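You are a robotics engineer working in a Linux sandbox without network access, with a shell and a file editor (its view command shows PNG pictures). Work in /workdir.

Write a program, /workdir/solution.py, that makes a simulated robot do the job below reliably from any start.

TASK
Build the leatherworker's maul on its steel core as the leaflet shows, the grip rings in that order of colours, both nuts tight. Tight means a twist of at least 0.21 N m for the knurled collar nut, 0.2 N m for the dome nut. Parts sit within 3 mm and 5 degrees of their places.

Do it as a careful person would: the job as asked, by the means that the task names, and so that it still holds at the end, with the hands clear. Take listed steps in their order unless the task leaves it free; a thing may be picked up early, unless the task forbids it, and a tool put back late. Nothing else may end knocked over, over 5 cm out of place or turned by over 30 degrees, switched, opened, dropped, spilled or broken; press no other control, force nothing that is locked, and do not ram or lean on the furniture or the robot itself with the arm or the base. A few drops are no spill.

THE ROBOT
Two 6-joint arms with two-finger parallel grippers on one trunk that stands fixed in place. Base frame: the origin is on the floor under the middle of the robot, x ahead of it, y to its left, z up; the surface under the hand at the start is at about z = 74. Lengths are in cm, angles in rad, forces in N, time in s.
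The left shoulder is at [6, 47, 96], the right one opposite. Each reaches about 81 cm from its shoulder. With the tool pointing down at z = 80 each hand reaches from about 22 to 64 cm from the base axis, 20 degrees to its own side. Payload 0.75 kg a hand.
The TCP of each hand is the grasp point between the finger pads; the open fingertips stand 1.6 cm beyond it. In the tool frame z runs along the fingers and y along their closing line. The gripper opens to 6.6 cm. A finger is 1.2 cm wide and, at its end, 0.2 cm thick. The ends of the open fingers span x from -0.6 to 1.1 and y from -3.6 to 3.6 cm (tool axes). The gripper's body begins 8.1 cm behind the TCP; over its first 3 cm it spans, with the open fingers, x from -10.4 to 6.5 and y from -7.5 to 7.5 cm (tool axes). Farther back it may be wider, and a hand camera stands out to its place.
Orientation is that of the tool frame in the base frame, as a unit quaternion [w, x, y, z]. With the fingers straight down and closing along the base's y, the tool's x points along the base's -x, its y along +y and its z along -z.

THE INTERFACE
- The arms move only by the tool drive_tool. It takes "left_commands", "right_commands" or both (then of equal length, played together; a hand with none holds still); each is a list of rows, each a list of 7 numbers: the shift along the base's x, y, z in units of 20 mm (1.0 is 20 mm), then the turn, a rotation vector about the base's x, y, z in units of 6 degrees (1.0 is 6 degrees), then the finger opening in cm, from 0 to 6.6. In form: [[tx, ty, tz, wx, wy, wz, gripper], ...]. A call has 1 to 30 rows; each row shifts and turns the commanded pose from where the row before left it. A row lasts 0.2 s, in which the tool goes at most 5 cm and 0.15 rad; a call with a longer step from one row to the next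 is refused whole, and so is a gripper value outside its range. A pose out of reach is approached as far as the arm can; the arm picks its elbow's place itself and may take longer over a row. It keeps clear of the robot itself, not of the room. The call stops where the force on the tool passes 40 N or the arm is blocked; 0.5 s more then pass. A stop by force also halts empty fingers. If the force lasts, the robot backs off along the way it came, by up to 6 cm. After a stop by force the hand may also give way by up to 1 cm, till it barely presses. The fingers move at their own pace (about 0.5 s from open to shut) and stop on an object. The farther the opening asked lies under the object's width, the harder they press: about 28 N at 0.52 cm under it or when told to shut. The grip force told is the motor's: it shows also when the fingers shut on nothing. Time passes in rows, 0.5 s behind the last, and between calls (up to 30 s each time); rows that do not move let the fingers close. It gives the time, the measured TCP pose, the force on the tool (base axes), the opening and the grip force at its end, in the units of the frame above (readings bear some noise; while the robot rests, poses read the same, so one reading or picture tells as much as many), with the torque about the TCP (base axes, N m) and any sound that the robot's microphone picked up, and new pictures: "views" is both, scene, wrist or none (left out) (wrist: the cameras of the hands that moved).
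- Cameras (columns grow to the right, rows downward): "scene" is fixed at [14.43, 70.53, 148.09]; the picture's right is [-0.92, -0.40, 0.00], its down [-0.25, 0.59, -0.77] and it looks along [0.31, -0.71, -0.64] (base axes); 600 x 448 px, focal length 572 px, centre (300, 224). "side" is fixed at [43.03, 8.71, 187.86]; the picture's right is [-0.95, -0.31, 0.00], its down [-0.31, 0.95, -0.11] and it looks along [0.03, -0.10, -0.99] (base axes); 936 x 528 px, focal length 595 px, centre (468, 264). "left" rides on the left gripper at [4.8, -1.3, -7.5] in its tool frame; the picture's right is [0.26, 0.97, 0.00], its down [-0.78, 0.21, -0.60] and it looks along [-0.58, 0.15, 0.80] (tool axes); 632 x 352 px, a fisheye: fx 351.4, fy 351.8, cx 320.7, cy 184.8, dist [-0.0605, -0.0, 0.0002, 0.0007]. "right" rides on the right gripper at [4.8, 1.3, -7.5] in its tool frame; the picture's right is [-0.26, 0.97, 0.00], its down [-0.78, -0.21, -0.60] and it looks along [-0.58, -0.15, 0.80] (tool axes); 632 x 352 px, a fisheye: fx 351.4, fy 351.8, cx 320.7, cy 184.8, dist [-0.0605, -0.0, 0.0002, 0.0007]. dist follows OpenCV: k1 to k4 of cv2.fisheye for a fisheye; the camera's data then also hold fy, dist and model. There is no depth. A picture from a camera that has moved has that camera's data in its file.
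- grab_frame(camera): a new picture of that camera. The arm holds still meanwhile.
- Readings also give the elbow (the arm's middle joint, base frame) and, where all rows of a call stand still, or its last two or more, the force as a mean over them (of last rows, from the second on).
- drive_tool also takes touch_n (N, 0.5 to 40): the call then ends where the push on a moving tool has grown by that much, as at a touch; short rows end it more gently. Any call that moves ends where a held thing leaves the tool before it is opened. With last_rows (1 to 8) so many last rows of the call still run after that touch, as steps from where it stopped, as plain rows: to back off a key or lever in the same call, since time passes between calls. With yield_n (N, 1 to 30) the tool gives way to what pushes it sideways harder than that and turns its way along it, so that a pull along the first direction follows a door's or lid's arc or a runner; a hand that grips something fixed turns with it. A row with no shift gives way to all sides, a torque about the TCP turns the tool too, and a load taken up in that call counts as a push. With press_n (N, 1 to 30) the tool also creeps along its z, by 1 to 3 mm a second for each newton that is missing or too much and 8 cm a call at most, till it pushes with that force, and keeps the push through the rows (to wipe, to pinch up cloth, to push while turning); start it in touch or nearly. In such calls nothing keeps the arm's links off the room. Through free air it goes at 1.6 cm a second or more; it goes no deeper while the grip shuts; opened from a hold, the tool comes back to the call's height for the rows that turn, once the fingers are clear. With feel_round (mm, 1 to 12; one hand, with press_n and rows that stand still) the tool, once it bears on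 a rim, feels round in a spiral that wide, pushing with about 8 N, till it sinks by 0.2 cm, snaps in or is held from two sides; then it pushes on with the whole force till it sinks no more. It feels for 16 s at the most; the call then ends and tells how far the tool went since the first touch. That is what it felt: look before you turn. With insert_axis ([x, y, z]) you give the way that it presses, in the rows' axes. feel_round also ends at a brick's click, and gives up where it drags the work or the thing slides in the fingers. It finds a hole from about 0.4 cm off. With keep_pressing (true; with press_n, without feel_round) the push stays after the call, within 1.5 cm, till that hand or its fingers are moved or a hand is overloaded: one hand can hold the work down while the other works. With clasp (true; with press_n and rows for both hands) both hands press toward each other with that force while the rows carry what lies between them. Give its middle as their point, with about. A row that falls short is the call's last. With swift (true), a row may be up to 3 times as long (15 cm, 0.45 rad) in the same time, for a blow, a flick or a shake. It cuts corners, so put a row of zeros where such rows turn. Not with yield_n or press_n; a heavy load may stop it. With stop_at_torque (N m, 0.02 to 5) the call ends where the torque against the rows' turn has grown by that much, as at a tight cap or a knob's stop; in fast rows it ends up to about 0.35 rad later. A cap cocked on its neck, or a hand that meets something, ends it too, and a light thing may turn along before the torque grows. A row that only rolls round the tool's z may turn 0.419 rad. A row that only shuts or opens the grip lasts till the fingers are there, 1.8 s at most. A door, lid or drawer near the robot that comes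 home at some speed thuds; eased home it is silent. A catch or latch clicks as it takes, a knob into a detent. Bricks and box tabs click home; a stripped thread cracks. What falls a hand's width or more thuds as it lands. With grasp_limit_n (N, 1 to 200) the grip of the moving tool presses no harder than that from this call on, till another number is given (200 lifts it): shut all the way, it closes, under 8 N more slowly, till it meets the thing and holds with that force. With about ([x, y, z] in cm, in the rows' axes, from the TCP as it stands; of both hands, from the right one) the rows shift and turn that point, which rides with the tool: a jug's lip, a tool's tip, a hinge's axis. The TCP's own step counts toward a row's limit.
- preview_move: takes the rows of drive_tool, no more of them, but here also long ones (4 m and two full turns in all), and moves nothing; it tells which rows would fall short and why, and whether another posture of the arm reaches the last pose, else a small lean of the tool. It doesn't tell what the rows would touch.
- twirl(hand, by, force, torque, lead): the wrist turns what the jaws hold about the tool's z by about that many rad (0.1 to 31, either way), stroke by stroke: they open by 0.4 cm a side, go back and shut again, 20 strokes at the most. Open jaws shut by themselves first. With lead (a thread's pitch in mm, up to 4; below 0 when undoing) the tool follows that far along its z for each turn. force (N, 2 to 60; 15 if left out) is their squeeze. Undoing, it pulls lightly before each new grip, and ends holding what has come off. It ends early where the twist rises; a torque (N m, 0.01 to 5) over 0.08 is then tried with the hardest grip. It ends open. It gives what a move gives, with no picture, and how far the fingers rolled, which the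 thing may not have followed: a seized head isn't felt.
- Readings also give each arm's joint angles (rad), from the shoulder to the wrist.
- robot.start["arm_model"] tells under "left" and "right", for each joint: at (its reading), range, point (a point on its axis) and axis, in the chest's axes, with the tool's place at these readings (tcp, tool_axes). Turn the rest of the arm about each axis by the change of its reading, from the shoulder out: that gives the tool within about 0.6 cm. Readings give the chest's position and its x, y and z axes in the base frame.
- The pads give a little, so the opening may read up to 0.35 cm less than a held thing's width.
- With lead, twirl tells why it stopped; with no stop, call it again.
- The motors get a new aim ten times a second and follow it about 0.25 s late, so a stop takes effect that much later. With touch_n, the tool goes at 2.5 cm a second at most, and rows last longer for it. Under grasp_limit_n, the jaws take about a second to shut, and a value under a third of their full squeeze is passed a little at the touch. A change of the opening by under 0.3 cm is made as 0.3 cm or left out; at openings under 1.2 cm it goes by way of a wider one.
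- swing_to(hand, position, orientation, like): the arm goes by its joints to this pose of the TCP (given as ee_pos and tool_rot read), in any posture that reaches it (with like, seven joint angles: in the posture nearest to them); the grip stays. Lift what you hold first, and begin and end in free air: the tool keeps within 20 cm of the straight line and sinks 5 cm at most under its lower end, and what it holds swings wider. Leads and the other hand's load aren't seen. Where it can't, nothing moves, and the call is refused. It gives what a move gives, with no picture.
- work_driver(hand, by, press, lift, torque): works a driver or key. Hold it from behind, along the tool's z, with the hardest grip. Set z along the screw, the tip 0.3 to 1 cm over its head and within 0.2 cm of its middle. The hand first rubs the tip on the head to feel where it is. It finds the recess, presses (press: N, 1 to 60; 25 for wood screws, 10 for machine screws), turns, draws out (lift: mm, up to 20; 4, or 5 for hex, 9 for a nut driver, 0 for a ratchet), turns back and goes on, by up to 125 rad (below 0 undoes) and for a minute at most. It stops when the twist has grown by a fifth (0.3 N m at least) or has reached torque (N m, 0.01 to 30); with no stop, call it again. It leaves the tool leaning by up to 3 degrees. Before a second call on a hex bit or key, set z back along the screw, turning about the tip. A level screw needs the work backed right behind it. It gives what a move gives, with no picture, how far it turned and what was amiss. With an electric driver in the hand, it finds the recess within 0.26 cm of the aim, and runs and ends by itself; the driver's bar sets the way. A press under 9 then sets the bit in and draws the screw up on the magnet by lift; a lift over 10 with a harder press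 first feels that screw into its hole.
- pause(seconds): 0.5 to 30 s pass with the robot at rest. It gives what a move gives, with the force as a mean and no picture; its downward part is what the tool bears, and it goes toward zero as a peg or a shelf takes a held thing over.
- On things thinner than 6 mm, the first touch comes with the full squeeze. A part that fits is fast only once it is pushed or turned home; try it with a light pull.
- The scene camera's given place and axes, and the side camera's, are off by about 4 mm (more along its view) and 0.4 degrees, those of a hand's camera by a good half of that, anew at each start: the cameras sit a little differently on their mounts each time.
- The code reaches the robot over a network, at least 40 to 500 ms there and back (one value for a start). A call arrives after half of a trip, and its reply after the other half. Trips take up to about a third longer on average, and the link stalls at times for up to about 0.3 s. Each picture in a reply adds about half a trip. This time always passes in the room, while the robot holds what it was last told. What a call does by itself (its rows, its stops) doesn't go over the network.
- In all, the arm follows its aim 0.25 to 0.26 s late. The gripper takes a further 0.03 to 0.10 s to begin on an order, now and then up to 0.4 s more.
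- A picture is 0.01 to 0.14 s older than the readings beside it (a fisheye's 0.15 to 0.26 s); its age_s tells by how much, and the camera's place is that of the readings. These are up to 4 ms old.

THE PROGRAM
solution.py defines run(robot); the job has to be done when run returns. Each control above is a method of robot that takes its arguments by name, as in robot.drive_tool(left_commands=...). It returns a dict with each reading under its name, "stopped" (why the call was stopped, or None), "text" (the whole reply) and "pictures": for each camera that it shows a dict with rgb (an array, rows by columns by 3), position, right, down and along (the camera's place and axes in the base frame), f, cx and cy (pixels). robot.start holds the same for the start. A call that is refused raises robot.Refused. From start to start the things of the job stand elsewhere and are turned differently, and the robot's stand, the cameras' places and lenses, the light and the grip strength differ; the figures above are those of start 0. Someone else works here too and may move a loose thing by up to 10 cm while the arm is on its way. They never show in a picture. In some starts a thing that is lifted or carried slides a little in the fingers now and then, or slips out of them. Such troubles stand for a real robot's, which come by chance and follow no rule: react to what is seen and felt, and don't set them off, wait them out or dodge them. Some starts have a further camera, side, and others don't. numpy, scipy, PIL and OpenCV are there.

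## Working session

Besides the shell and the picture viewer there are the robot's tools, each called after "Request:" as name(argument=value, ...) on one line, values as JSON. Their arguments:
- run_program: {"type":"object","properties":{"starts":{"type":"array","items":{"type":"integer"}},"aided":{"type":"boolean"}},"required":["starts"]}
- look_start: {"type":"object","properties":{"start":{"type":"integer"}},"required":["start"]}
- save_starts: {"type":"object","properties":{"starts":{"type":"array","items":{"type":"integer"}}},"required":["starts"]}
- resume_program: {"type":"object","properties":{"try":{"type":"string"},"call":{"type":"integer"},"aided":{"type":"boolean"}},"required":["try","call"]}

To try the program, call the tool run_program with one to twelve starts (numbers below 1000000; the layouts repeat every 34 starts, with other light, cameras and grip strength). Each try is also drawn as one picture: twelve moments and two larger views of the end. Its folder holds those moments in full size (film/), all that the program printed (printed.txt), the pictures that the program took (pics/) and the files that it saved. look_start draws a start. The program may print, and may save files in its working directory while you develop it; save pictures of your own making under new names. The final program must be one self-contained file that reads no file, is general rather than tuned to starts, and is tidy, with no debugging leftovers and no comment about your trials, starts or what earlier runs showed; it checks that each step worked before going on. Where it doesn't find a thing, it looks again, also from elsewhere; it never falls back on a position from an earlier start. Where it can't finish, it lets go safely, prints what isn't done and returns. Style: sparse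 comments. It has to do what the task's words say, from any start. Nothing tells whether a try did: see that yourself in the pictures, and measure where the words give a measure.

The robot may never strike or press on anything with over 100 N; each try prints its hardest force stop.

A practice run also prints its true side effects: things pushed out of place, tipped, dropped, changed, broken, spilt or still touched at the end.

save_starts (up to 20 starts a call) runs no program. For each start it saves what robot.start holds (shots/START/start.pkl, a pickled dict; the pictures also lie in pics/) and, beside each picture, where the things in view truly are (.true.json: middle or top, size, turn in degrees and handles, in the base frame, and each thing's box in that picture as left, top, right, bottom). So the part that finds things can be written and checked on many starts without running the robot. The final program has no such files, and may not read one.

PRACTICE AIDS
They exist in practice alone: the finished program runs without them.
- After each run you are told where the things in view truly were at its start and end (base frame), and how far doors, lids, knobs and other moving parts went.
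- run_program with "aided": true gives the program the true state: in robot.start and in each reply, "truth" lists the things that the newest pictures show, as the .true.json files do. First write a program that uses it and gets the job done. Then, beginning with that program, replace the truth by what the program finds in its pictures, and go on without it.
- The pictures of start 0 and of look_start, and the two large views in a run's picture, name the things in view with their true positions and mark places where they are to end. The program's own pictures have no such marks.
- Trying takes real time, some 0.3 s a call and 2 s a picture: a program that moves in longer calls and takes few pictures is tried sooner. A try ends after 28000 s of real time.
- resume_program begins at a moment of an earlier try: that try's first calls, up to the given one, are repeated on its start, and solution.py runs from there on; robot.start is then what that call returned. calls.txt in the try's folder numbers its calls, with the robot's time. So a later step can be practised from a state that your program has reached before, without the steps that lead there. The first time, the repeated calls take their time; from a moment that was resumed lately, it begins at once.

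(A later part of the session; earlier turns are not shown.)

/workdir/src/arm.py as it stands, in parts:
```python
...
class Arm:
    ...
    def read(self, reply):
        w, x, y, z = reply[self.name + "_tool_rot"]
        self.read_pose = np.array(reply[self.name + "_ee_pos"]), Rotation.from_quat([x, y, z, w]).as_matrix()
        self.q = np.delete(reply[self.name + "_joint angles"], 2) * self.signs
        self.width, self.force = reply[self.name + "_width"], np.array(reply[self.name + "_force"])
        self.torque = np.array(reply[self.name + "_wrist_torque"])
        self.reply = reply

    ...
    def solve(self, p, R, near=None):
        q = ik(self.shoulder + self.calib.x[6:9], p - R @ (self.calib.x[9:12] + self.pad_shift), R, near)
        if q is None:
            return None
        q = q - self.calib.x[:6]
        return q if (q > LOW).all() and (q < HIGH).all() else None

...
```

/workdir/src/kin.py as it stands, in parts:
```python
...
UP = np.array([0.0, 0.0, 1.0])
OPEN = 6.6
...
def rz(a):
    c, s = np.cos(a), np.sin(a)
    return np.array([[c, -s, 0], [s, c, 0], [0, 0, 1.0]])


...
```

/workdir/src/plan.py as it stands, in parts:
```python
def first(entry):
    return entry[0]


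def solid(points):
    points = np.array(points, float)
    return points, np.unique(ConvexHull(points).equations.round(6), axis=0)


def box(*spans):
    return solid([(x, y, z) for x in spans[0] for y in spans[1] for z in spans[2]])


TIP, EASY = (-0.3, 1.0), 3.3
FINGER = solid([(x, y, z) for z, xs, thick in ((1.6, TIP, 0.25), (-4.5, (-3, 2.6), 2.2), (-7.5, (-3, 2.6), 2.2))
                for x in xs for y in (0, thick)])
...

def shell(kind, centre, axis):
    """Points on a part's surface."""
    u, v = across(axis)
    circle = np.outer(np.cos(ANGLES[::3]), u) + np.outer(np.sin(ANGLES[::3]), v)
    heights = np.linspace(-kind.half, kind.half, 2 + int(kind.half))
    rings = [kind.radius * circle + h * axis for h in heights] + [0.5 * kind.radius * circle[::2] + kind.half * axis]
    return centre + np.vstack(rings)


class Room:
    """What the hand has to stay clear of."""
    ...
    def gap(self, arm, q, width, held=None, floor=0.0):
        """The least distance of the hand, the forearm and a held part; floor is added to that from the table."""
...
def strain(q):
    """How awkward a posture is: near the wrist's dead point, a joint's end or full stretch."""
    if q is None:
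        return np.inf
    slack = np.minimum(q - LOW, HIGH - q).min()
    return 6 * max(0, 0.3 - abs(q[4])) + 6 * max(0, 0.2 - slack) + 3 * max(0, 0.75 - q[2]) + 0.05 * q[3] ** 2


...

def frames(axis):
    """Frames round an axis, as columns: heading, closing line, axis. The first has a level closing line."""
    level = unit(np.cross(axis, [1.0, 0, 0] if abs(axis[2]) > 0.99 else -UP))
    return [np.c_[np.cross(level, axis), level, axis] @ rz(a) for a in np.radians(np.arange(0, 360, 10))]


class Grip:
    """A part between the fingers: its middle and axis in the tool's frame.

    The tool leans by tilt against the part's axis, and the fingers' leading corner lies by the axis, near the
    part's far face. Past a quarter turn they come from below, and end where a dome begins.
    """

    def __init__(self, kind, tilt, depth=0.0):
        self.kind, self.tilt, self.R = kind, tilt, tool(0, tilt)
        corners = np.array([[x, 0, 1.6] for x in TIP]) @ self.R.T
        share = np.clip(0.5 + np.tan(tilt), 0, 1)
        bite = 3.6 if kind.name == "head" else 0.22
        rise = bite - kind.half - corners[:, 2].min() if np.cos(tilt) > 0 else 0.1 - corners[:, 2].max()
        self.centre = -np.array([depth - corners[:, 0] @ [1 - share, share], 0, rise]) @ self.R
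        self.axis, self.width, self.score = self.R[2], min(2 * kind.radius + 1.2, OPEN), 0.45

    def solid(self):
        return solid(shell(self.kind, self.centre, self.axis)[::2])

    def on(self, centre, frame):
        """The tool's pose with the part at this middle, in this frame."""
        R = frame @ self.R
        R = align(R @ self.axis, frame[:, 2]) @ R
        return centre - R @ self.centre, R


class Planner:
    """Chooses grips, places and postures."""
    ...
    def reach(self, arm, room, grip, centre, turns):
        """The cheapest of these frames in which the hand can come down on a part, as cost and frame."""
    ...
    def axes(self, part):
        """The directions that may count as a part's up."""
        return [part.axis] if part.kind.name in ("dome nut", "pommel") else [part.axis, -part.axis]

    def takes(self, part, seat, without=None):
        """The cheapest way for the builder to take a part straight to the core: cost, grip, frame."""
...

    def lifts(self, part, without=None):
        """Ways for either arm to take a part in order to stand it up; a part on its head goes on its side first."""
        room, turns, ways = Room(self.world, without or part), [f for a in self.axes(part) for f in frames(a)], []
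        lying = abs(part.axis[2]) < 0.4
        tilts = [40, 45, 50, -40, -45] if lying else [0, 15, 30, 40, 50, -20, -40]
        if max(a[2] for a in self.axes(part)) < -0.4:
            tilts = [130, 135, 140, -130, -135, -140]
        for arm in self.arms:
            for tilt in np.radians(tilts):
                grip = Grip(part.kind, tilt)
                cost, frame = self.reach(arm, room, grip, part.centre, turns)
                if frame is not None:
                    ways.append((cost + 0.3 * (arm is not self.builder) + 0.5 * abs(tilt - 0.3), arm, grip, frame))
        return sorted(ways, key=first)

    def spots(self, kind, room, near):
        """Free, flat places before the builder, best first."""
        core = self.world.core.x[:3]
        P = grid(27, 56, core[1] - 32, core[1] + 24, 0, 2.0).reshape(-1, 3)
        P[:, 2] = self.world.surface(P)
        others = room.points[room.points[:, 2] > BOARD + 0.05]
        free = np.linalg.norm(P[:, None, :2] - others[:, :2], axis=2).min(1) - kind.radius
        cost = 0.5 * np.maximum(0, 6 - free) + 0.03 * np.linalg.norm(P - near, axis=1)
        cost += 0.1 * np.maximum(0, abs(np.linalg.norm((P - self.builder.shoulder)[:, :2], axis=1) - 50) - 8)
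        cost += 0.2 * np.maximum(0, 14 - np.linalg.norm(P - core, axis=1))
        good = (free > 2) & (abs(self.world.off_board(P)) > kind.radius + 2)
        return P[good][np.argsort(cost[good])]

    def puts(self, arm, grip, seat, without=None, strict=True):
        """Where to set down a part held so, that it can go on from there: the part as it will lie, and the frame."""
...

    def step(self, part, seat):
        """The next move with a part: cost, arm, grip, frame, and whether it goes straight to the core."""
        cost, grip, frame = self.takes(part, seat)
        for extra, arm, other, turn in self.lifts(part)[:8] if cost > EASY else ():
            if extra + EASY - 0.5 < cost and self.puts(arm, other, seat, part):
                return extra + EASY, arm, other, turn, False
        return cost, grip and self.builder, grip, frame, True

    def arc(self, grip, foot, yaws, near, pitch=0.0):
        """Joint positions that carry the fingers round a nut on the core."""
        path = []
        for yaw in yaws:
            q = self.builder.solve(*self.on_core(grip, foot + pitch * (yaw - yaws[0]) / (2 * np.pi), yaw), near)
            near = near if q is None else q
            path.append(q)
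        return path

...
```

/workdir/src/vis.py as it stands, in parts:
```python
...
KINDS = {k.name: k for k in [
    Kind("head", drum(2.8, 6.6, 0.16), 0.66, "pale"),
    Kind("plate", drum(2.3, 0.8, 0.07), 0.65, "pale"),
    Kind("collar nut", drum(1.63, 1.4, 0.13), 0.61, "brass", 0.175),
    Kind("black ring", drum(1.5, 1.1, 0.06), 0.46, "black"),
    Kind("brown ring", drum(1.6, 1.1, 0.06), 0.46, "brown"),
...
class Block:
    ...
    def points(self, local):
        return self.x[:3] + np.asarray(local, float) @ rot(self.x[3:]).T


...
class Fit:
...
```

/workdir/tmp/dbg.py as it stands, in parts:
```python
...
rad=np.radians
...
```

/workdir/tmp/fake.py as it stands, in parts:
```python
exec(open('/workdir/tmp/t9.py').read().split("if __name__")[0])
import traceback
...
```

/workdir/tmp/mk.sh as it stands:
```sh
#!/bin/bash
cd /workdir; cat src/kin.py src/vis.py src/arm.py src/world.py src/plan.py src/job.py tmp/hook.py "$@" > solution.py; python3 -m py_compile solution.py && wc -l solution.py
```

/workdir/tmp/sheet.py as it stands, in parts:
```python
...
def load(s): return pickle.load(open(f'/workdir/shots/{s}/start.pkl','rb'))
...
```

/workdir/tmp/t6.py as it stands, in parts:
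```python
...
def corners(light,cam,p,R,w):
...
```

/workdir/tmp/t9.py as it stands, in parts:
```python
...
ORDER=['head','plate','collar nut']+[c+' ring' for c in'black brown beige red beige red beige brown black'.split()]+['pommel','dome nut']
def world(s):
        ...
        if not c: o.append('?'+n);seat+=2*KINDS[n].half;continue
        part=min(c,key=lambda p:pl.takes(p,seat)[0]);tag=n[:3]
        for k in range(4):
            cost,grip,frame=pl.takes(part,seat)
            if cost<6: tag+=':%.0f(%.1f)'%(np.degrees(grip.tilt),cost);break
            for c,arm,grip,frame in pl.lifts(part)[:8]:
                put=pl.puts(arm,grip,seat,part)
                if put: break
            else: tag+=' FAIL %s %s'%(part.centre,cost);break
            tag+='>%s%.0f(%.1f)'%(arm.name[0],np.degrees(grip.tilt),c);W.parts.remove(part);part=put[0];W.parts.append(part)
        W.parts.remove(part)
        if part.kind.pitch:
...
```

View /workdir/tmp/a.png

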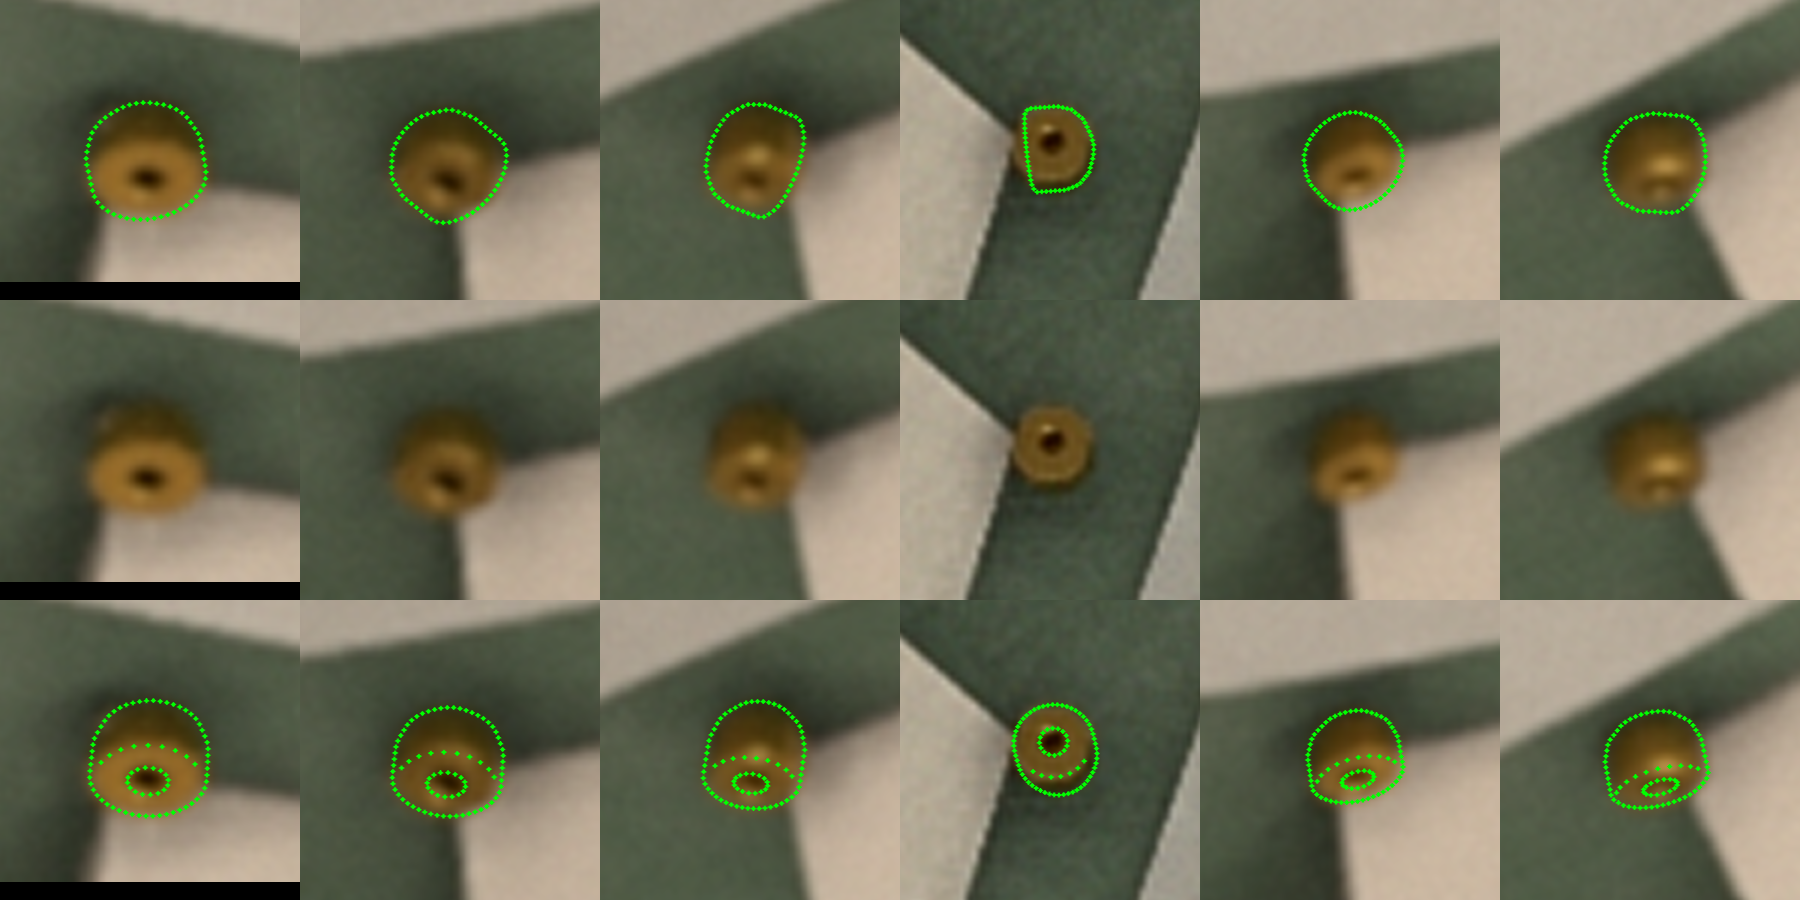

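```bash
cd /workdir; cp -r src src_bak_0400; python3 - <<'E'
import re
s=open('src/plan.py').read()
a=s.index('FINGER = solid');b=s.index('def shell')
s=s[:a]+'''FINGER = solid([(x, y, z) for z, xs, thick in ((1.6, TIP, 0.25), (-4.5, (-2.9, 2.9), 2.3), (-7.5, (-2.9, 2.9), 2.3))
                for x in xs for y in (0, thick)])
BODY = [box((-2.7, 2.3), (-7.5, 7.5), (-9.8, -7.4)), box((-3.8, 2), (-2.2, 2.2), (-13.4, -9)),
        box((-3.5, 3), (-3, 3), (-23, -13.4)), box((-10.6, -3.7), (-2.5, 2.5), (-13.6, -9.4)),
        box((2, 6.4), (-2.4, 2.4), (-9.4, -6.7))]


'''+s[b:]
open('src/plan.py','w').write(s)
s=open('tmp/t9.py').read()
a=s.index("        part=min(c,key");b=s.index("        W.parts.remove(part)\n        if part.kind.pitch")
s=s[:a]+'''        tag=n[:3]
        for k in range(4):
            cost,arm,grip,frame,direct,part=min([(*pl.step(p,seat),p) for p in W.parts if p.kind.name==n],key=first)
            if arm is None: tag+=' FAIL %s'%(part.centre);break
            if direct: tag+=':%.0f(%.1f)'%(np.degrees(grip.tilt),cost);break
            put=pl.puts(arm,grip,seat,part)
            tag+='>%s%.0f(%.1f)'%(arm.name[0],np.degrees(grip.tilt),cost-EASY);W.parts.remove(part);part=put[0];W.parts.append(part)
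'''+s[b:]
open('tmp/t9.py','w').write(s)
E
(python3 tmp/t9.py $(seq 0 16) > tmp/o1.txt &  python3 tmp/t9.py $(seq 17 33) > tmp/o2.txt; wait); cat tmp/o1.txt tmp/o2.txt | sed 's/:30([0-2]\.[0-9])//g'
```

```text
0 4s hea>l30(0.4):60(1.6) pla>l15(0.3):45(2.2) col:45(1.7)[75:60,-60] bla bro>l0(0.6) bei:35(0.8) red bei red>l15(0.6) bei:50(2.6) bro>l50(3.2) bla>l15(0.4) pom dom>r-140(1.5):45(1.8)[80:68,-68]
1 5s hea:60(1.7) pla:45(3.3) col:40(1.8)[75:68,-68] bla>l15(0.5) bro:45(3.3) bei red:35(0.8) bei:50(2.8) red>l30(1.9) bei:35(3.4) bro>l15(0.4) bla>l50(2.4) pom>l40(0.6) dom[80:75,-75]
2 4s hea:60(2.7) pla:45(1.9) col:40(1.9)[75:60,-60] bla:40(1.4) bro bei red bei>l15(0.4) red>l15(0.4) bei>l15(0.5) bro>l15(0.4) bla>l-40(2.1) pom:40(0.8) dom[80:68,-68]
3 4s hea:60(2.5) pla:45(1.8) col:40(2.0)[75:75,-75] bla:35(1.1) bro:40(1.2) bei red bei:35(3.5) red>l15(0.4) bei>l30(0.5) bro>l15(0.4) bla>l15(0.5) pom:45(0.9) dom[80:75,-75]
4 4s hea:60(1.7) pla:45(1.9) col:40(1.6)[75:60,-60] bla:45(2.6) bro bei:60(2.8) red bei>l15(0.4) red>l15(0.5) bei>l15(2.2) bro>l15(0.4) bla>l15(0.4) pom dom[80:68,-68]
5 4s hea>l40(0.5):60(1.6) pla:45(2.0) col:40(1.9)[75:60,-60] bla bro:35(1.2) bei:35(1.1) red:45(0.9) bei:45(2.3) red>l15(0.4) bei>l0(0.7) bro>l15(0.4) bla>l15(0.5) pom>l40(0.8) dom[80:68,-68]
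6 4s hea>l30(0.4):60(1.7) pla:45(3.3) col:50(4.3)[75:60,-60] bla:40(1.5) bro bei:45(1.1) red bei>l15(0.4) red>l15(0.4) bei>l0(0.6) bro:45(2.2) bla>l15(0.5) pom:40(0.9) dom:35(1.6)[80:68,-68]
7 4s hea:60(1.7) pla:45(2.2) col FAIL [58.2 -9.3 75.9][75:75,-75] bla bro:40(1.1) bei:40(0.9) red bei>l15(0.4) red bei>l15(0.5) bro>l15(0.4) bla:45(1.8) pom:45(1.4) dom[80:75,-75]
8 4s hea:60(2.5) pla:50(2.0) col:40(3.3)[75:75,-75] bla>l30(0.6) bro bei:40(1.3) red:40(0.9) bei>l15(0.4) red>l15(0.4) bei>l0(0.6) bro bla:60(3.9) pom dom:40(1.7)[80:75,-75]
9 5s hea:60(1.7) pla:45(2.1) col:40(1.9)[70:68,-68] bla bro bei red>l30(2.3) bei>l15(0.4) red FAIL [62.4 -9.6 75.7] bei>l15(0.4) bro>l15(0.9) bla>l40(0.6) pom:35(1.2) dom[80:75,-75]
10 3s hea:60(2.9) pla:45(2.2) col:45(1.9)[75:75,-75] bla bro bei red bei:40(1.3) red>l15(0.4) bei:45(2.5) bro>l15(0.6) bla pom:45(0.9) dom:40(1.7)[80:75,-75]
11 4s hea:60(1.7) pla:45(2.0) col:45(1.9)[75:75,-75] bla bro:50(2.4) bei red:40(1.0) bei:40(0.9) red>l15(1.4) bei>l15(0.4) bro:45(2.7) bla>l15(0.4) pom:45(0.9) dom[80:75,-75]
12 3s hea:65(2.2) pla:45(2.3) col:40(2.0)[75:75,-75] bla:35(1.1) bro bei red:45(2.0) bei red bei>l30(0.5) bro:45(1.4) bla>l15(0.6) pom dom:45(1.7)[80:75,-75]
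13 4s hea>l30(0.4):60(1.7) pla:45(2.0) col:40(1.9)[75:60,-60] bla:45(1.3) bro bei red bei>l15(0.4) red:50(2.5) bei>l15(0.4) bro>l15(0.4) bla>l15(0.6) pom dom[80:68,-68]
14 3s hea:65(1.9) pla:45(2.2) col:40(1.9)[75:75,-75] bla:40(1.6) bro bei red bei red>l15(0.5) bei>l15(0.4) bro>l15(0.4) bla pom dom[80:75,-75]
15 4s hea>l30(0.4):60(1.9) pla:45(2.0) col:40(2.0)[75:60,-60] bla bro:35(1.3) bei:35(2.7) red:40(1.3) bei>l15(0.4) red>l15(0.4) bei>l15(0.4) bro>l15(0.4) bla>l15(1.7) pom dom:45(1.7)[80:68,-68]
16 5s hea>l40(0.5):60(1.9) pla>l-20(1.5):45(2.2) col:50(3.8)[75:60,-60] bla bro bei red:45(0.9) bei>l0(0.7) red>l15(0.4) bei>l15(0.8) bro>l15(0.4) bla>l0(0.5) pom dom:45(1.7)[80:68,-68]
17 5s hea>l15(0.3):60(1.6) pla:45(1.9) col:40(1.8)[75:60,-60] bla:40(1.7) bro bei red bei>l15(0.5) red>l15(0.4) bei>l30(1.8) bro>l15(0.4) bla>l15(1.8) pom dom[80:68,-68]
18 3s hea:65(2.1) pla:45(3.5) col>r30(0.3):40(2.1)[80:75,-75] bla bro bei red bei red:45(1.1) bei bro:45(1.5) bla>l30(1.0) pom:40(0.8) dom[80:75,-75]
19 5s hea:65(2.4) pla:45(2.1) col:40(2.2)[75:60,-60] bla bro:45(1.0) bei red:60(3.4) bei>l15(0.4) red>l0(0.6) bei>l15(0.4) bro>l15(0.4) bla>l15(0.4) pom>l40(1.2) dom:40(1.8)[80:68,-68]
20 4s hea:65(2.5) pla:45(2.2) col:40(1.5)[75:75,-75] bla bro bei red bei>l15(0.4) red>l30(0.5) bei>l15(0.4) bro bla:45(2.6) pom dom[80:75,-75]
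21 4s hea:60(2.3) pla:45(1.9) col>l50(2.0):40(2.0)[75:75,-75] bla:35(1.6) bro bei:35(0.8) red:40(1.4) bei:40(1.3) red>l15(0.4) bei:45(2.4) bro>l15(0.4) bla:50(2.9) pom dom[80:75,-75]
22 5s hea>l30(0.4):60(1.7) pla:45(3.2) col:40(1.8)[75:60,-60] bla>l15(0.4) bro bei:45(1.0) red bei>l15(0.4) red>l15(0.4) bei>l15(0.5) bro>l-20(0.7) bla>l40(0.8) pom dom>r-135(1.6):50(2.3)[80:68,-68]
23 5s hea>l40(0.6):60(1.9) pla:45(3.1) col:50(3.7)[75:60,-60] bla bro bei:50(2.0) red bei>l15(0.4) red>l15(0.5) bei>l30(1.8) bro>l15(0.4) bla>l15(0.4) pom>l30(0.5) dom[80:68,-68]
24 5s hea>r-45(1.1):60(1.7) pla>l30(0.4):45(2.0) col:40(2.3)[75:60,-60] bla:40(1.4) bro:45(1.0) bei red bei>l15(0.4) red>l15(0.5) bei>l15(0.6) bro>l15(0.4) bla>l30(1.7) pom dom>r-140(1.5):45(1.8)[80:68,-68]
25 4s hea:65(2.0) pla:45(2.2) col:40(1.5)[75:60,-60] bla:35(1.2) bro bei red:60(3.5) bei>l15(0.4) red>l15(0.4) bei>l15(0.5) bro>l15(0.5) bla>l15(0.4) pom>l15(0.4) dom[80:68,-68]
26 4s hea:60(2.0) pla:45(2.1) col:40(2.0)[70:60,-60] bla bro:40(1.1) bei red:35(1.7) bei>l15(0.7) red>l15(0.4) bei>l15(1.9) bro>l15(0.4) bla>l30(0.5) pom dom FAIL [64.5 -3.6 76.2][80:68,-68]
27 4s hea:60(1.7) pla:45(2.1) col:60(3.8)[75:60,-60] bla bro bei:40(0.9) red bei>l15(0.4) red>l15(1.8) bei>l0(0.6) bro>l15(0.5) bla>l15(0.4) pom:45(2.1) dom[80:68,-68]
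28 3s hea:60(2.5) pla:45(3.3) col:45(3.1)[75:75,-75] bla bro:40(1.0) bei:35(0.8) red bei red>l30(0.5) bei bro>l15(0.4) bla>l15(0.4) pom dom:35(2.0)[80:75,-75]
29 5s hea>l50(0.7):60(1.7) pla:50(4.3) col:40(2.0)[75:60,-60] bla>l15(0.4) bro:45(1.0) bei red bei>l15(0.4) red>l15(0.4) bei>l0(0.6) bro>l15(0.4) bla>l15(0.7) pom dom[80:68,-68]
30 4s hea:60(2.3) pla:50(2.0) col:40(1.9)[75:75,-75] bla:40(1.3) bro bei red bei>l15(0.4) red>l15(0.4) bei>l15(2.3) bro>l15(0.4) bla:35(1.2) pom:45(1.1) dom:40(1.6)[80:75,-75]
31 4s hea:60(3.6) pla:45(3.1) col:40(1.9)[75:68,-68] bla:40(1.4) bro bei red:45(1.1) bei>l15(0.4) red>l15(0.4) bei>l15(0.4) bro:45(2.9) bla>l15(0.9) pom dom[80:75,-75]
32 5s hea:60(1.7) pla:45(1.8) col:40(1.6)[75:60,-60] bla>l15(0.5) bro bei:40(1.0) red bei>l15(0.4) red>l15(2.3) bei>l15(0.5) bro>l15(1.1) bla>l40(1.0) pom>l15(0.4) dom[80:68,-68]
33 5s hea:60(1.7) pla:45(2.2) col:40(2.1)[75:68,-68] bla bro bei:40(0.9) red:40(1.1) bei>l15(0.4) red>l15(0.5) bei>l15(0.4) bro>l15(2.4) bla>l15(0.4) pom dom:45(1.8)[80:75,-75]
```

```bash
cd /workdir; cat > tmp/t11.py <<'E'
exec(open('/workdir/tmp/t9.py').read().split("if __name__")[0])
for s,P in ((7,(58.2,-9.3)),(9,(62.4,-9.6)),(26,(64.5,-3.6))):
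    W,arms=world(s);pl=Planner(W,arms)
    part=min(W.parts,key=lambda p:np.linalg.norm(p.centre[:2]-P))
    print(s,part.kind.name,part.centre,'core',W.core.x[:2],[a.shoulder for a in arms],[(p.kind.name,p.centre[:2].round(1).tolist()) for p in W.parts if 0<np.linalg.norm(p.centre-part.centre)<14])
    keep=W.parts
    for others in (1,0):
      W.parts=keep if others else [part]
      room=Room(W,part)
      for arm in arms:
        best=[]
        b=np.arctan2(*(part.centre-arm.shoulder)[1::-1])
        for tilt in np.arange(-60,70,2.5):
          grip=Grip(part.kind,rad(tilt))
          for off in np.arange(-90,90,3)+180*(tilt<0):
            p,R=grip.on(part.centre,rz(b+rad(off)));q=arm.solve(p,R)
            if q is not None: best.append((round(room.gap(arm,q,grip.width,floor=.75),2),tilt,off,round(strain(q),1),round(q[2],2)))
        print('  ',others,arm.name,[tuple(map(float,b)) for b in sorted(best,key=lambda b:-b[0])[:5]])
E
python3 tmp/t11.py; for s in 0 5 7 9 26; do python3 -c "
import pickle;d=pickle.load(open('/workdir/shots/$s/start.pkl','rb'));print(d['chest position'],d['arm_model']['right']['point'][1],d['arm_model']['right']['range'])"; done
```

```text
7 collar nut [58.2 -9.3 75.9] core [ 51.  -13.5] [array([ 6., 47., 96.]), array([  6., -47.,  96.])] [('plate', [60.5, -17.9]), ('pommel', [59.9, -1.6])]
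   1 left []
   1 right [(0.52, -47.5, 240.0, 1.2, 0.73), (0.47, 25.0, 27.0, 0.2, 0.87), (0.41, 22.5, 30.0, 0.4, 0.78), (0.4, 20.0, 36.0, 1.2, 0.63), (0.31, -47.5, 237.0, 0.9, 0.82)]
   0 left []
   0 right [(0.53, 52.5, 60.0, 1.2, 0.75), (0.52, -47.5, 240.0, 1.2, 0.73), (0.47, 25.0, 27.0, 0.2, 0.87), (0.47, 55.0, 57.0, 1.0, 0.85), (0.41, 22.5, 30.0, 0.4, 0.78)]
9 red ring [62.4 -9.6 75.7] core [ 56.  -13.5] [array([ 6., 47., 96.]), array([  6., -47.,  96.])] []
   1 left []
   1 right [(-0.09, 27.5, 24.0, 1.6, 0.58), (-0.11, 62.5, -45.0, 1.2, 0.9), (-0.23, 55.0, 48.0, 1.2, 0.77), (-0.27, 60.0, -45.0, 1.1, 0.89), (-0.4, 55.0, 45.0, 1.0, 0.85)]
   0 left []
   0 right [(0.05, 60.0, 45.0, 1.1, 0.89), (-0.04, 62.5, 42.0, 1.0, 0.97), (-0.07, 62.5, 45.0, 1.2, 0.9), (-0.09, 27.5, 24.0, 1.6, 0.58), (-0.1, 57.5, 45.0, 1.0, 0.87)]
26 dome nut [64.5 -3.6 76.2] core [56.  -8.5] [array([ 6., 47., 96.]), array([  6., -47.,  96.])] [('brown ring', [63.7, -13.9])]
   1 left []
   1 right [(-0.27, 45.0, 12.0, 1.4, 0.68), (-0.53, 47.5, 12.0, 1.0, 0.76), (-0.66, 47.5, 15.0, 1.2, 0.73), (-0.74, 52.5, -21.0, 1.1, 0.77), (-0.76, -42.5, 189.0, 1.4, 0.68)]
   0 left []
   0 right [(-0.27, 45.0, 12.0, 1.4, 0.68), (-0.53, 47.5, 12.0, 1.0, 0.76), (-0.66, 47.5, 15.0, 1.2, 0.73), (-0.74, 52.5, -21.0, 1.1, 0.77), (-0.76, -42.5, 189.0, 1.4, 0.68)]
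[0.02, -0.0, 96.02] [6.0, -47.0, 0.0] [[-3.05433, 3.05433], [-1.81514, 1.22173], [0.0, 0.0], [0.03491, 3.10669], [-3.05433, 3.05433], [-1.8326, 2.19911], [-3.05433, 3.05433]]
[-0.0, 0.0, 96.01] [6.0, -47.0, 0.0] [[-3.05433, 3.05433], [-1.81514, 1.22173], [0.0, 0.0], [0.03491, 3.10669], [-3.05433, 3.05433], [-1.8326, 2.19911], [-3.05433, 3.05433]]
[-0.01, 0.0, 95.99] [6.0, -47.0, 0.0] [[-3.05433, 3.05433], [-1.81514, 1.22173], [0.0, 0.0], [0.03491, 3.10669], [-3.05433, 3.05433], [-1.8326, 2.19911], [-3.05433, 3.05433]]
[-0.01, -0.01, 96.0] [6.0, -47.0, 0.0] [[-3.05433, 3.05433], [-1.81514, 1.22173], [0.0, 0.0], [0.03491, 3.10669], [-3.05433, 3.05433], [-1.8326, 2.19911], [-3.05433, 3.05433]]
[-0.0, 0.01, 96.01] [6.0, -47.0, 0.0] [[-3.05433, 3.05433], [-1.81514, 1.22173], [0.0, 0.0], [0.03491, 3.10669], [-3.05433, 3.05433], [-1.8326, 2.19911], [-3.05433, 3.05433]]
```

```bash
cd /workdir; python3 - <<'E'
s=open('src/plan.py').read()
s=s.replace('''def frames(axis):''','''def frames(axis, step=10):''').replace("np.arange(0, 360, 10))]","np.arange(0, 360, step))]")
s=s.replace('''    part's far face. Past a quarter turn they come from below, and end where a dome begins.
    """

    def __init__(self, kind, tilt, depth=0.0):''','''    part's far face. Past a quarter turn they come from below, and end where a dome begins. With aside (1 or -1)
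    the part lies by one finger of the wide open hand, which draws it to the middle as it shuts.
    """

    def __init__(self, kind, tilt, depth=0.0, aside=0):''')
s=s.replace('''        self.centre = -np.array([depth - corners[:, 0] @ [1 - share, share], 0, rise]) @ self.R
        self.axis, self.width, self.score = self.R[2], min(2 * kind.radius + 1.2, OPEN), 0.45
''','''        self.axis, self.width, self.score = self.R[2], OPEN if aside else min(2 * kind.radius + 1.2, OPEN), 0.45
        off = aside * (OPEN / 2 - kind.radius - 0.45)
        self.centre = -np.array([depth - corners[:, 0] @ [1 - share, share], off, rise]) @ self.R
''')
a=s.index('    def lifts(');b=s.index('    def spots(')
s=s[:a]+'''    def lifts(self, part, without=None, fine=False):
        """Ways for either arm to take a part in order to stand it up; a part on its head goes on its side first."""
        room, ways = Room(self.world, without or part), []
        turns = [f for a in self.axes(part) for f in frames(a, 4 if fine else 10)]
        if max(a[2] for a in self.axes(part)) < -0.4:
            tilts = [130, 135, 140, -130, -135, -140]
        elif abs(part.axis[2]) < 0.4:
            tilts = [40, 45, 50, -40, -45]
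        else:
            tilts = np.arange(-48, 57, 4) if fine else [0, 15, 30, 40, 50, -20, -40]
        for arm in self.arms:
            for grip in [Grip(part.kind, t, 0, aside) for t in np.radians(tilts) for aside in ((1, 0, -1) if fine else (0,))]:
                cost, frame = self.reach(arm, room, grip, part.centre, turns)
                if frame is not None:
                    cost += 0.3 * (arm is not self.builder) + 0.5 * abs(grip.tilt - 0.3) + 0.3 * abs(grip.centre[1])
                    ways.append((cost, arm, grip, frame))
        return sorted(ways, key=first)

'''+s[b:]
a=s.index('    def step(');b=s.index('    def arc(')
s=s[:a]+'''    def step(self, part, seat):
        """The next move with a part: cost, arm, grip, frame, and whether it goes straight to the core."""
        cost, grip, frame = self.takes(part, seat)
        for fine, limit in ((False, EASY), (True, 2 * EASY)):
            for extra, arm, other, turn in self.lifts(part, fine=fine)[:8] if cost > limit else ():
                if extra + EASY - 0.5 < cost and self.puts(arm, other, seat, part):
                    return extra + EASY, arm, other, turn, False
        return cost, grip and self.builder, grip, frame, True

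'''+s[b:]
open('src/plan.py','w').write(s)
s=open('tmp/t9.py').read()
s=s.replace("np.degrees(grip.tilt),cost-EASY)","np.degrees(grip.tilt),cost-EASY)+('<%.1f gap %.2f>'%(grip.centre[1],Room(W,part).gap(arm,arm.solve(*grip.on(part.centre,frame)),grip.width,floor=.75)) if cost>EASY+2.4 or abs(grip.centre[1])>.1 else '')")
open('tmp/t9.py','w').write(s)
E
python3 tmp/t9.py 7 9 26 0 1
```

```text
7 7s hea:60(1.7) pla:45(2.2) col FAIL [58.2 -9.3 75.9][75:75,-75] bla:30(1.4) bro:40(1.1) bei:40(0.9) red:30(0.7) bei>l15(0.4):30(0.6) red:30(0.7) bei>l15(0.5):30(0.6) bro>l15(0.4):30(0.8) bla:45(1.8) pom:45(1.4) dom:30(2.1)[80:75,-75]
9 11s hea:60(1.7) pla:45(2.1) col:40(1.9)[70:68,-68] bla:30(2.7) bro:30(2.4) bei:30(0.8) red>l30(2.3):30(0.6) bei>l15(0.4):30(0.6) red FAIL [62.4 -9.6 75.7] bei>l15(0.4):30(0.6) bro>l15(0.9):30(0.8) bla>l40(0.6):30(0.8) pom:35(1.2) dom:30(1.7)[80:75,-75]
26 6s hea:60(2.0) pla:45(2.1) col:40(2.0)[70:60,-60] bla:30(1.5) bro:40(1.1) bei:30(0.9) red:35(1.7) bei>l15(0.7):30(0.6) red>l15(0.4):30(0.6) bei>l15(1.9):30(0.6) bro>l15(0.4):30(0.9) bla>l30(0.5):30(0.9) pom:30(0.6) dom FAIL [64.5 -3.6 76.2][80:68,-68]
0 5s hea>l30(0.4):60(1.6) pla>l15(0.3):45(2.2) col:45(1.7)[75:60,-60] bla:30(1.0) bro>l0(0.6):30(0.8) bei:35(0.8) red:30(0.9) bei:30(0.7) red>l15(0.6):30(0.6) bei:50(2.6) bro>l50(3.2)<0.0 gap 0.45>:30(1.0) bla>l15(0.4):30(0.8) pom:30(2.3) dom>r-140(1.5):45(1.8)[80:68,-68]
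1 5s hea:60(1.7) pla:45(3.3) col:40(1.8)[75:68,-68] bla>l15(0.5):30(1.0) bro:45(3.3) bei:30(0.9) red:35(0.8) bei:50(2.8) red>l30(1.9):30(0.6) bei:35(3.4) bro>l15(0.4):30(0.8) bla>l50(2.4):30(1.0) pom>l40(0.6):30(0.6) dom:30(1.8)[80:75,-75]
```

```bash
cd /workdir; cat > tmp/t11.py <<'E'
exec(open('/workdir/tmp/t9.py').read().split("if __name__")[0])
for s,P,n in ((7,(58.2,-9.3),2),(9,(62.4,-9.6),8),(26,(64.5,-3.6),13)):
    W,arms=world(s);pl=Planner(W,arms)
    part=min(W.parts,key=lambda p:np.linalg.norm(p.centre[:2]-P))
    print(s,part.kind.name,part.centre,'core',W.core.x[:2],[(p.kind.name,p.centre[:2].round(1).tolist()) for p in W.parts if 0<np.linalg.norm(p.centre-part.centre)<14])
    keep=W.parts
    for others in (1,0):
      W.parts=keep if others else [part]
      seat=1
      for k in ORDER[:0 if others else n]:
          W.stack.append(Fit(KINDS[k],W.core.points((seat+KINDS[k].half)*UP),UP));seat+=2*KINDS[k].half
      room=Room(W,part)
      for arm in arms:
        best=[]
        b=np.arctan2(*(part.centre-arm.shoulder)[1::-1])
        for tilt in np.arange(-60,70,2.5):
         for aside,depth in ((0,0),(1,0),(-1,0),(1,-.4),(-1,-.4)):
          grip=Grip(part.kind,rad(tilt),depth*np.sign(tilt),aside)
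          for off in np.arange(-90,90,3)+180*(tilt<0):
            p,R=grip.on(part.centre,rz(b+rad(off)));q=arm.solve(p,R);o=arm.solve(p+3.5*UP,R)
            if q is not None and o is not None: best.append((round(min(room.gap(arm,k,grip.width,floor=.75) for k in (q,o)),2),tilt,off,aside,depth,round(strain(q),1),round(q[2],2)))
        print('  ',others,arm.name,[tuple(map(float,b)) for b in sorted(best,key=lambda b:-b[0])[:5]])
      print([(round(w[0],1),round(np.degrees(w[2].tilt)),w[2].centre[1]) for w in pl.lifts(part,fine=True)])
E
python3 tmp/t11.py
```

```text
7 collar nut [58.2 -9.3 75.9] core [ 51.  -13.5] [('plate', [60.5, -17.9]), ('pommel', [59.9, -1.6])]
   1 left []
   1 right [(0.81, 20.0, 30.0, -1.0, 0.0, 1.4, 0.59), (0.81, 22.5, 24.0, -1.0, 0.0, 0.5, 0.76), (0.73, 22.5, 27.0, -1.0, 0.0, 0.6, 0.73), (0.7, 17.5, 30.0, -1.0, -0.4, 1.8, 0.52), (0.69, 20.0, 27.0, -1.0, 0.0, 1.2, 0.63)]
[(np.float64(1.3), 28, np.float64(1.22)), (np.float64(1.4), 24, np.float64(1.22)), (np.float64(1.5), 24, np.float64(0.0)), (np.float64(1.7), 28, np.float64(-1.22)), (np.float64(3.1), 24, np.float64(-1.22)), (np.float64(3.1), 20, np.float64(1.22)), (np.float64(3.2), -20, np.float64(-1.22)), (np.float64(3.3), 20, np.float64(0.0)), (np.float64(3.8), -48, np.float64(0.0)), (np.float64(4.2), 48, np.float64(1.22)), (np.float64(4.4), -48, np.float64(-1.22)), (np.float64(4.4), 44, np.float64(1.22)), (np.float64(4.6), -44, np.float64(-1.22)), (np.float64(5.9), -16, np.float64(-1.22))]
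   0 left []
   0 right [(-0.01, 17.5, 24.0, -1.0, 0.0, 1.7, 0.54), (-0.09, 62.5, 54.0, -1.0, -0.4, 1.3, 0.86), (-0.14, 62.5, 57.0, 0.0, 0.0, 1.2, 0.86), (-0.17, 55.0, 54.0, -1.0, -0.4, 1.1, 0.84), (-0.17, 57.5, 54.0, -1.0, -0.4, 1.1, 0.85)]
[]
9 red ring [62.4 -9.6 75.7] core [ 56.  -13.5] []
   1 left []
   1 right [(0.17, 27.5, 18.0, -1.0, 0.0, 1.6, 0.57), (-0.03, 27.5, 15.0, -1.0, -0.4, 1.1, 0.67), (-0.07, 27.5, -21.0, 1.0, -0.4, 1.5, 0.59), (-0.09, 27.5, 24.0, 0.0, 0.0, 1.6, 0.58), (-0.11, 57.5, -45.0, 1.0, -0.4, 1.3, 0.79)]
[]
   0 left []
   0 right [(-0.86, 30.0, -33.0, 0.0, 0.0, 1.8, 0.56), (-0.86, 30.0, 24.0, -1.0, 0.0, 1.5, 0.61), (-0.86, 30.0, 27.0, -1.0, 0.0, 1.8, 0.56), (-0.89, -25.0, 201.0, 1.0, -0.4, 1.7, 0.56), (-0.89, 27.5, 24.0, -1.0, -0.4, 1.8, 0.54)]
[]
26 dome nut [64.5 -3.6 76.2] core [56.  -8.5] [('brown ring', [63.7, -13.9])]
   1 left []
   1 right [(-0.05, 45.0, 6.0, -1.0, 0.0, 1.3, 0.69), (-0.09, 42.5, 6.0, -1.0, -0.4, 1.5, 0.65), (-0.22, 42.5, 3.0, -1.0, -0.4, 1.3, 0.68), (-0.22, 45.0, 3.0, -1.0, 0.0, 1.2, 0.71), (-0.25, 47.5, 3.0, -1.0, 0.0, 0.9, 0.79)]
[]
   0 left []
   0 right [(-1.11, -45.0, 189.0, 1.0, 0.0, 1.2, 0.72), (-1.11, 47.5, 9.0, -1.0, 0.0, 1.1, 0.74), (-1.15, -50.0, 189.0, 1.0, 0.0, 0.9, 0.84), (-1.15, -47.5, 189.0, 1.0, 0.0, 1.0, 0.79), (-1.15, 42.5, 6.0, -1.0, -0.4, 1.5, 0.65)]
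[]
```

```bash
cd /workdir; sed -i 's/((0,0),(1,0),(-1,0),(1,-.4),(-1,-.4))/[(a,d) for a in (-1,0,1) for d in (0,.4,.8,1.2)]/; s/for others in (1,0)/for others in (1,)/; s/for arm in arms:/for arm in arms[1:]:/' tmp/t11.py; python3 tmp/t11.py | cut -c1-400; python3 tmp/t10.py | cut -c1-220
```

```text
7 collar nut [58.2 -9.3 75.9] core [ 51.  -13.5] [('plate', [60.5, -17.9]), ('pommel', [59.9, -1.6])]
   1 right [(0.97, 25.0, 27.0, -1.0, 0.8, 0.7, 0.73), (0.97, 25.0, 30.0, -1.0, 1.2, 1.2, 0.65), (0.97, 27.5, 24.0, -1.0, 1.2, 0.4, 0.8), (0.97, 27.5, 27.0, -1.0, 1.2, 0.5, 0.77), (0.97, 30.0, 21.0, -1.0, 1.2, 0.2, 0.9)]
[(np.float64(1.3), 28, np.float64(1.22)), (np.float64(1.4), 24, np.float64(1.22)), (np.float64(1.5), 24, np.float64(0.0)), (np.float64(1.7), 28, np.float64(-1.22)), (np.float64(3.1), 24, np.float64(-1.22)), (np.float64(3.1), 20, np.float64(1.22)), (np.float64(3.2), -20, np.float64(-1.22)), (np.float64(3.3), 20, np.float64(0.0)), (np.float64(3.8), -48, np.float64(0.0)), (np.float64(4.2), 48, np.flo
9 red ring [62.4 -9.6 75.7] core [ 56.  -13.5] []
   1 right [(0.3, 32.5, 18.0, -1.0, 1.2, 1.3, 0.64), (0.29, 30.0, 18.0, -1.0, 0.8, 1.6, 0.58), (0.18, 32.5, 21.0, -1.0, 1.2, 1.6, 0.6), (0.17, 27.5, 18.0, -1.0, 0.0, 1.6, 0.57), (0.17, 32.5, -21.0, 1.0, 1.2, 1.6, 0.6)]
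[]
26 dome nut [64.5 -3.6 76.2] core [56.  -8.5] [('brown ring', [63.7, -13.9])]
   1 right [(0.1, 52.5, 6.0, -1.0, 1.2, 1.2, 0.76), (0.02, 50.0, 6.0, -1.0, 0.8, 1.2, 0.74), (-0.03, 47.5, 6.0, -1.0, 0.4, 1.2, 0.72), (-0.05, 45.0, 6.0, -1.0, 0.0, 1.3, 0.69), (-0.09, 55.0, 6.0, -1.0, 1.2, 1.6, 0.81)]
[]
7 collar nut [58.2 -9.3 75.9] core [ 51.  -13.5] [('plate', [60.5, -17.9]), ('pommel', [59.9, -1.6])]
   0 0.8 4 [(-0.05, 'r', 45.0, 50.0, 180.0, 0.4), (-0.37, 'r', 45.0, 50.0, 270.0, 1.0), (-0.4, 'r', -45.0, 50.0, 210.0, 0.4)]
   30 1.2 4 [(0.09, 'r', 45.0, 50.0, 270.0, 1.0), (-0.07, 'r', 45.0, 50.0, 90.0, 0.5), (-0.09, 'r', 45.0, 60.0, 30.0, 0.6)]
   60 1.5 2 [(0.26, 'r', 45.0, 50.0, 90.0, 0.5), (0.16, 'r', 45.0, 50.0, 150.0, 0.4), (0.05, 'r', 45.0, 30.0, 60.0, 1.0)]
   90 1.4 1 [(0.38, 'r', 45.0, 50.0, 150.0, 0.3), (0.26, 'r', 60.0, 40.0, 240.0, 1.5), (-0.01, 'r', 60.0, 50.0, 270.0, 1.3)]
   120 1.8 4 [(0.58, 'r', 45.0, 20.0, 120.0, 1.6), (0.33, 'r', 60.0, 40.0, 240.0, 1.3), (0.18, 'r', 45.0, 30.0, 120.0, 0.4)]
   150 3.1 3 [(0.38, 'r', 45.0, 50.0, 270.0, 1.0), (0.3, 'r', 45.0, 30.0, 30.0, 1.3), (0.26, 'r', 45.0, 40.0, 150.0, 0.6)]
   180 inf 0 [(0.1, 'r', 45.0, 40.0, 150.0, 0.9), (-0.08, 'r', 45.0, 50.0, 180.0, 0.8), (-0.2, 'r', 30.0, 30.0, 120.0, 0.5)]
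   210 inf 0 [(0.07, 'r', 45.0, 40.0, 150.0, 1.0), (-0.14, 'r', 45.0, 50.0, 150.0, 0.9), (-0.2, 'r', 45.0, 40.0, 60.0, 1.2)]
   240 inf 0 [(-0.2, 'r', -45.0, 40.0, 210.0, 1.0), (-0.26, 'r', 45.0, 40.0, 60.0, 0.9), (-0.31, 'r', 45.0, 50.0, 150.0, 0.7)]
   270 2.4 5 [(-0.1, 'r', -45.0, 30.0, 240.0, 1.7), (-0.33, 'r', 45.0, 40.0, 120.0, 0.5), (-0.35, 'r', 45.0, 50.0, 240.0, 0.4)]
   300 1.7 5 [(-0.14, 'r', -45.0, 30.0, 240.0, 0.6), (-0.14, 'r', 60.0, 40.0, 240.0, 1.1), (-0.21, 'r', 60.0, 30.0, 240.0, 1.7)]
   330 0.7 5 [(0.05, 'r', -60.0, 50.0, 90.0, 1.2), (-0.07, 'r', 45.0, 30.0, 120.0, 0.6), (-0.13, 'r', -60.0, 50.0, 120.0, 1.1)]
8.500184059143066
9 red ring [62.4 -9.6 75.7] core [ 56.  -13.5] []
   0 4.0 0 [(-0.46, 'r', -45.0, 60.0, 60.0, 1.2), (-0.49, 'r', -45.0, 50.0, 210.0, 1.3), (-0.6, 'r', -45.0, 50.0, 120.0, 1.1)]
   30 4.4 1 [(-0.99, 'r', 30.0, 60.0, 60.0, 0.6), (-1.12, 'r', 30.0, 60.0, 300.0, 1.0), (-1.13, 'r', 30.0, 60.0, 270.0, 0.6)]
   60 inf 0 [(-0.66, 'r', 30.0, 30.0, 270.0, 1.7), (-0.68, 'r', 30.0, 40.0, 270.0, 0.5), (-1.01, 'r', 15.0, 50.0, 90.0, 0.3)]
   90 inf 0 [(-0.85, 'r', -45.0, 50.0, 180.0, 1.2), (-1.0, 'r', 45.0, 40.0, 240.0, 1.4), (-1.02, 'r', 45.0, 50.0, 60.0, 1.2)]
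   120 inf 0 [(-0.93, 'r', -45.0, 50.0, 210.0, 1.1), (-0.93, 'r', 30.0, 30.0, 120.0, 1.1), (-1.0, 'r', 45.0, 40.0, 270.0, 1.4)]
   150 inf 0 [(-0.67, 'r', -45.0, 60.0, 90.0, 1.2), (-0.9, 'r', -45.0, 50.0, 120.0, 1.1), (-1.02, 'r', 30.0, 50.0, 60.0, 0.6)]
   180 inf 0 [(-1.11, 'r', 30.0, 60.0, 60.0, 0.9), (-1.18, 'r', 30.0, 60.0, 270.0, 0.8), (-1.22, 'r', 30.0, 50.0, 90.0, 0.9)]
   210 inf 0 [(-1.0, 'r', 30.0, 60.0, 270.0, 0.9), (-1.16, 'r', 30.0, 60.0, 60.0, 0.9), (-1.26, 'r', 30.0, 60.0, 240.0, 0.9)]
   240 inf 0 [(-0.73, 'r', 30.0, 40.0, 270.0, 1.1), (-0.73, 'r', 30.0, 50.0, 270.0, 1.3), (-0.86, 'r', 30.0, 60.0, 270.0, 0.8)]
   270 inf 0 [(-0.74, 'r', -30.0, 60.0, 0.0, 0.7), (-0.98, 'r', 45.0, 50.0, 240.0, 1.2), (-0.99, 'r', -30.0, 40.0, 240.0, 0.9)]
   300 inf 0 [(-0.47, 'r', -45.0, 60.0, 60.0, 1.2), (-0.63, 'r', -45.0, 50.0, 210.0, 1.3), (-0.67, 'r', -45.0, 60.0, 90.0, 1.3)]
   330 inf 0 [(-0.1, 'r', -45.0, 50.0, 210.0, 1.0), (-0.34, 'r', -45.0, 60.0, 60.0, 1.1), (-0.67, 'r', -45.0, 60.0, 90.0, 1.1)]
5.947494029998779
26 dome nut [64.5 -3.6 76.2] core [56.  -8.5] [('brown ring', [63.7, -13.9])]
   0 inf 0 [(-1.44, 'r', -15.0, 60.0, 270.0, 1.3), (-1.56, 'r', 15.0, 60.0, 60.0, 1.2), (-1.56, 'r', 15.0, 60.0, 240.0, 1.2)]
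   30 inf 0 [(-1.41, 'r', 15.0, 60.0, 60.0, 1.3), (-1.54, 'r', -15.0, 60.0, 330.0, 1.2), (-1.55, 'r', 0.0, 50.0, 90.0, 1.2)]
   60 inf 0 [(-1.31, 'r', 15.0, 60.0, 60.0, 1.2), (-1.53, 'r', 15.0, 60.0, 30.0, 1.2), (-1.55, 'r', -15.0, 60.0, 330.0, 1.2)]
   90 inf 0 [(-1.24, 'r', 15.0, 70.0, 0.0, 1.1), (-1.43, 'r', 15.0, 60.0, 60.0, 1.2), (-1.53, 'r', 15.0, 60.0, 0.0, 1.2)]
   120 inf 0 [(-1.3, 'r', 15.0, 60.0, 120.0, 1.0), (-1.44, 'r', 15.0, 50.0, 90.0, 0.9), (-1.51, 'r', 15.0, 50.0, 330.0, 0.9)]
   150 inf 0 [(-0.98, 'r', 15.0, 60.0, 120.0, 1.2), (-1.54, 'r', 15.0, 60.0, 90.0, 1.2), (-1.55, 'r', 15.0, 60.0, 240.0, 1.1)]
   180 inf 0 [(-1.61, 'r', 0.0, 70.0, 30.0, 1.4), (-1.76, 'r', 0.0, 70.0, 0.0, 1.4), (-2.07, 'r', 0.0, 70.0, 330.0, 1.4)]
   210 inf 0 []
   240 inf 0 [(-2.42, 'r', 0.0, 70.0, 30.0, 1.5)]
   270 inf 0 [(-1.51, 'r', 15.0, 70.0, 0.0, 1.2), (-1.52, 'r', 15.0, 60.0, 0.0, 1.3), (-1.62, 'r', -15.0, 60.0, 120.0, 1.2)]
   300 inf 0 [(-1.47, 'r', 15.0, 50.0, 90.0, 1.0), (-1.47, 'r', 15.0, 60.0, 90.0, 1.1), (-1.49, 'r', 15.0, 50.0, 60.0, 0.9)]
   330 4.3 1 [(-1.22, 'r', 15.0, 50.0, 90.0, 1.2), (-1.37, 'r', 15.0, 60.0, 90.0, 1.1), (-1.59, 'r', 15.0, 60.0, 30.0, 1.0)]
2.3877151012420654
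```

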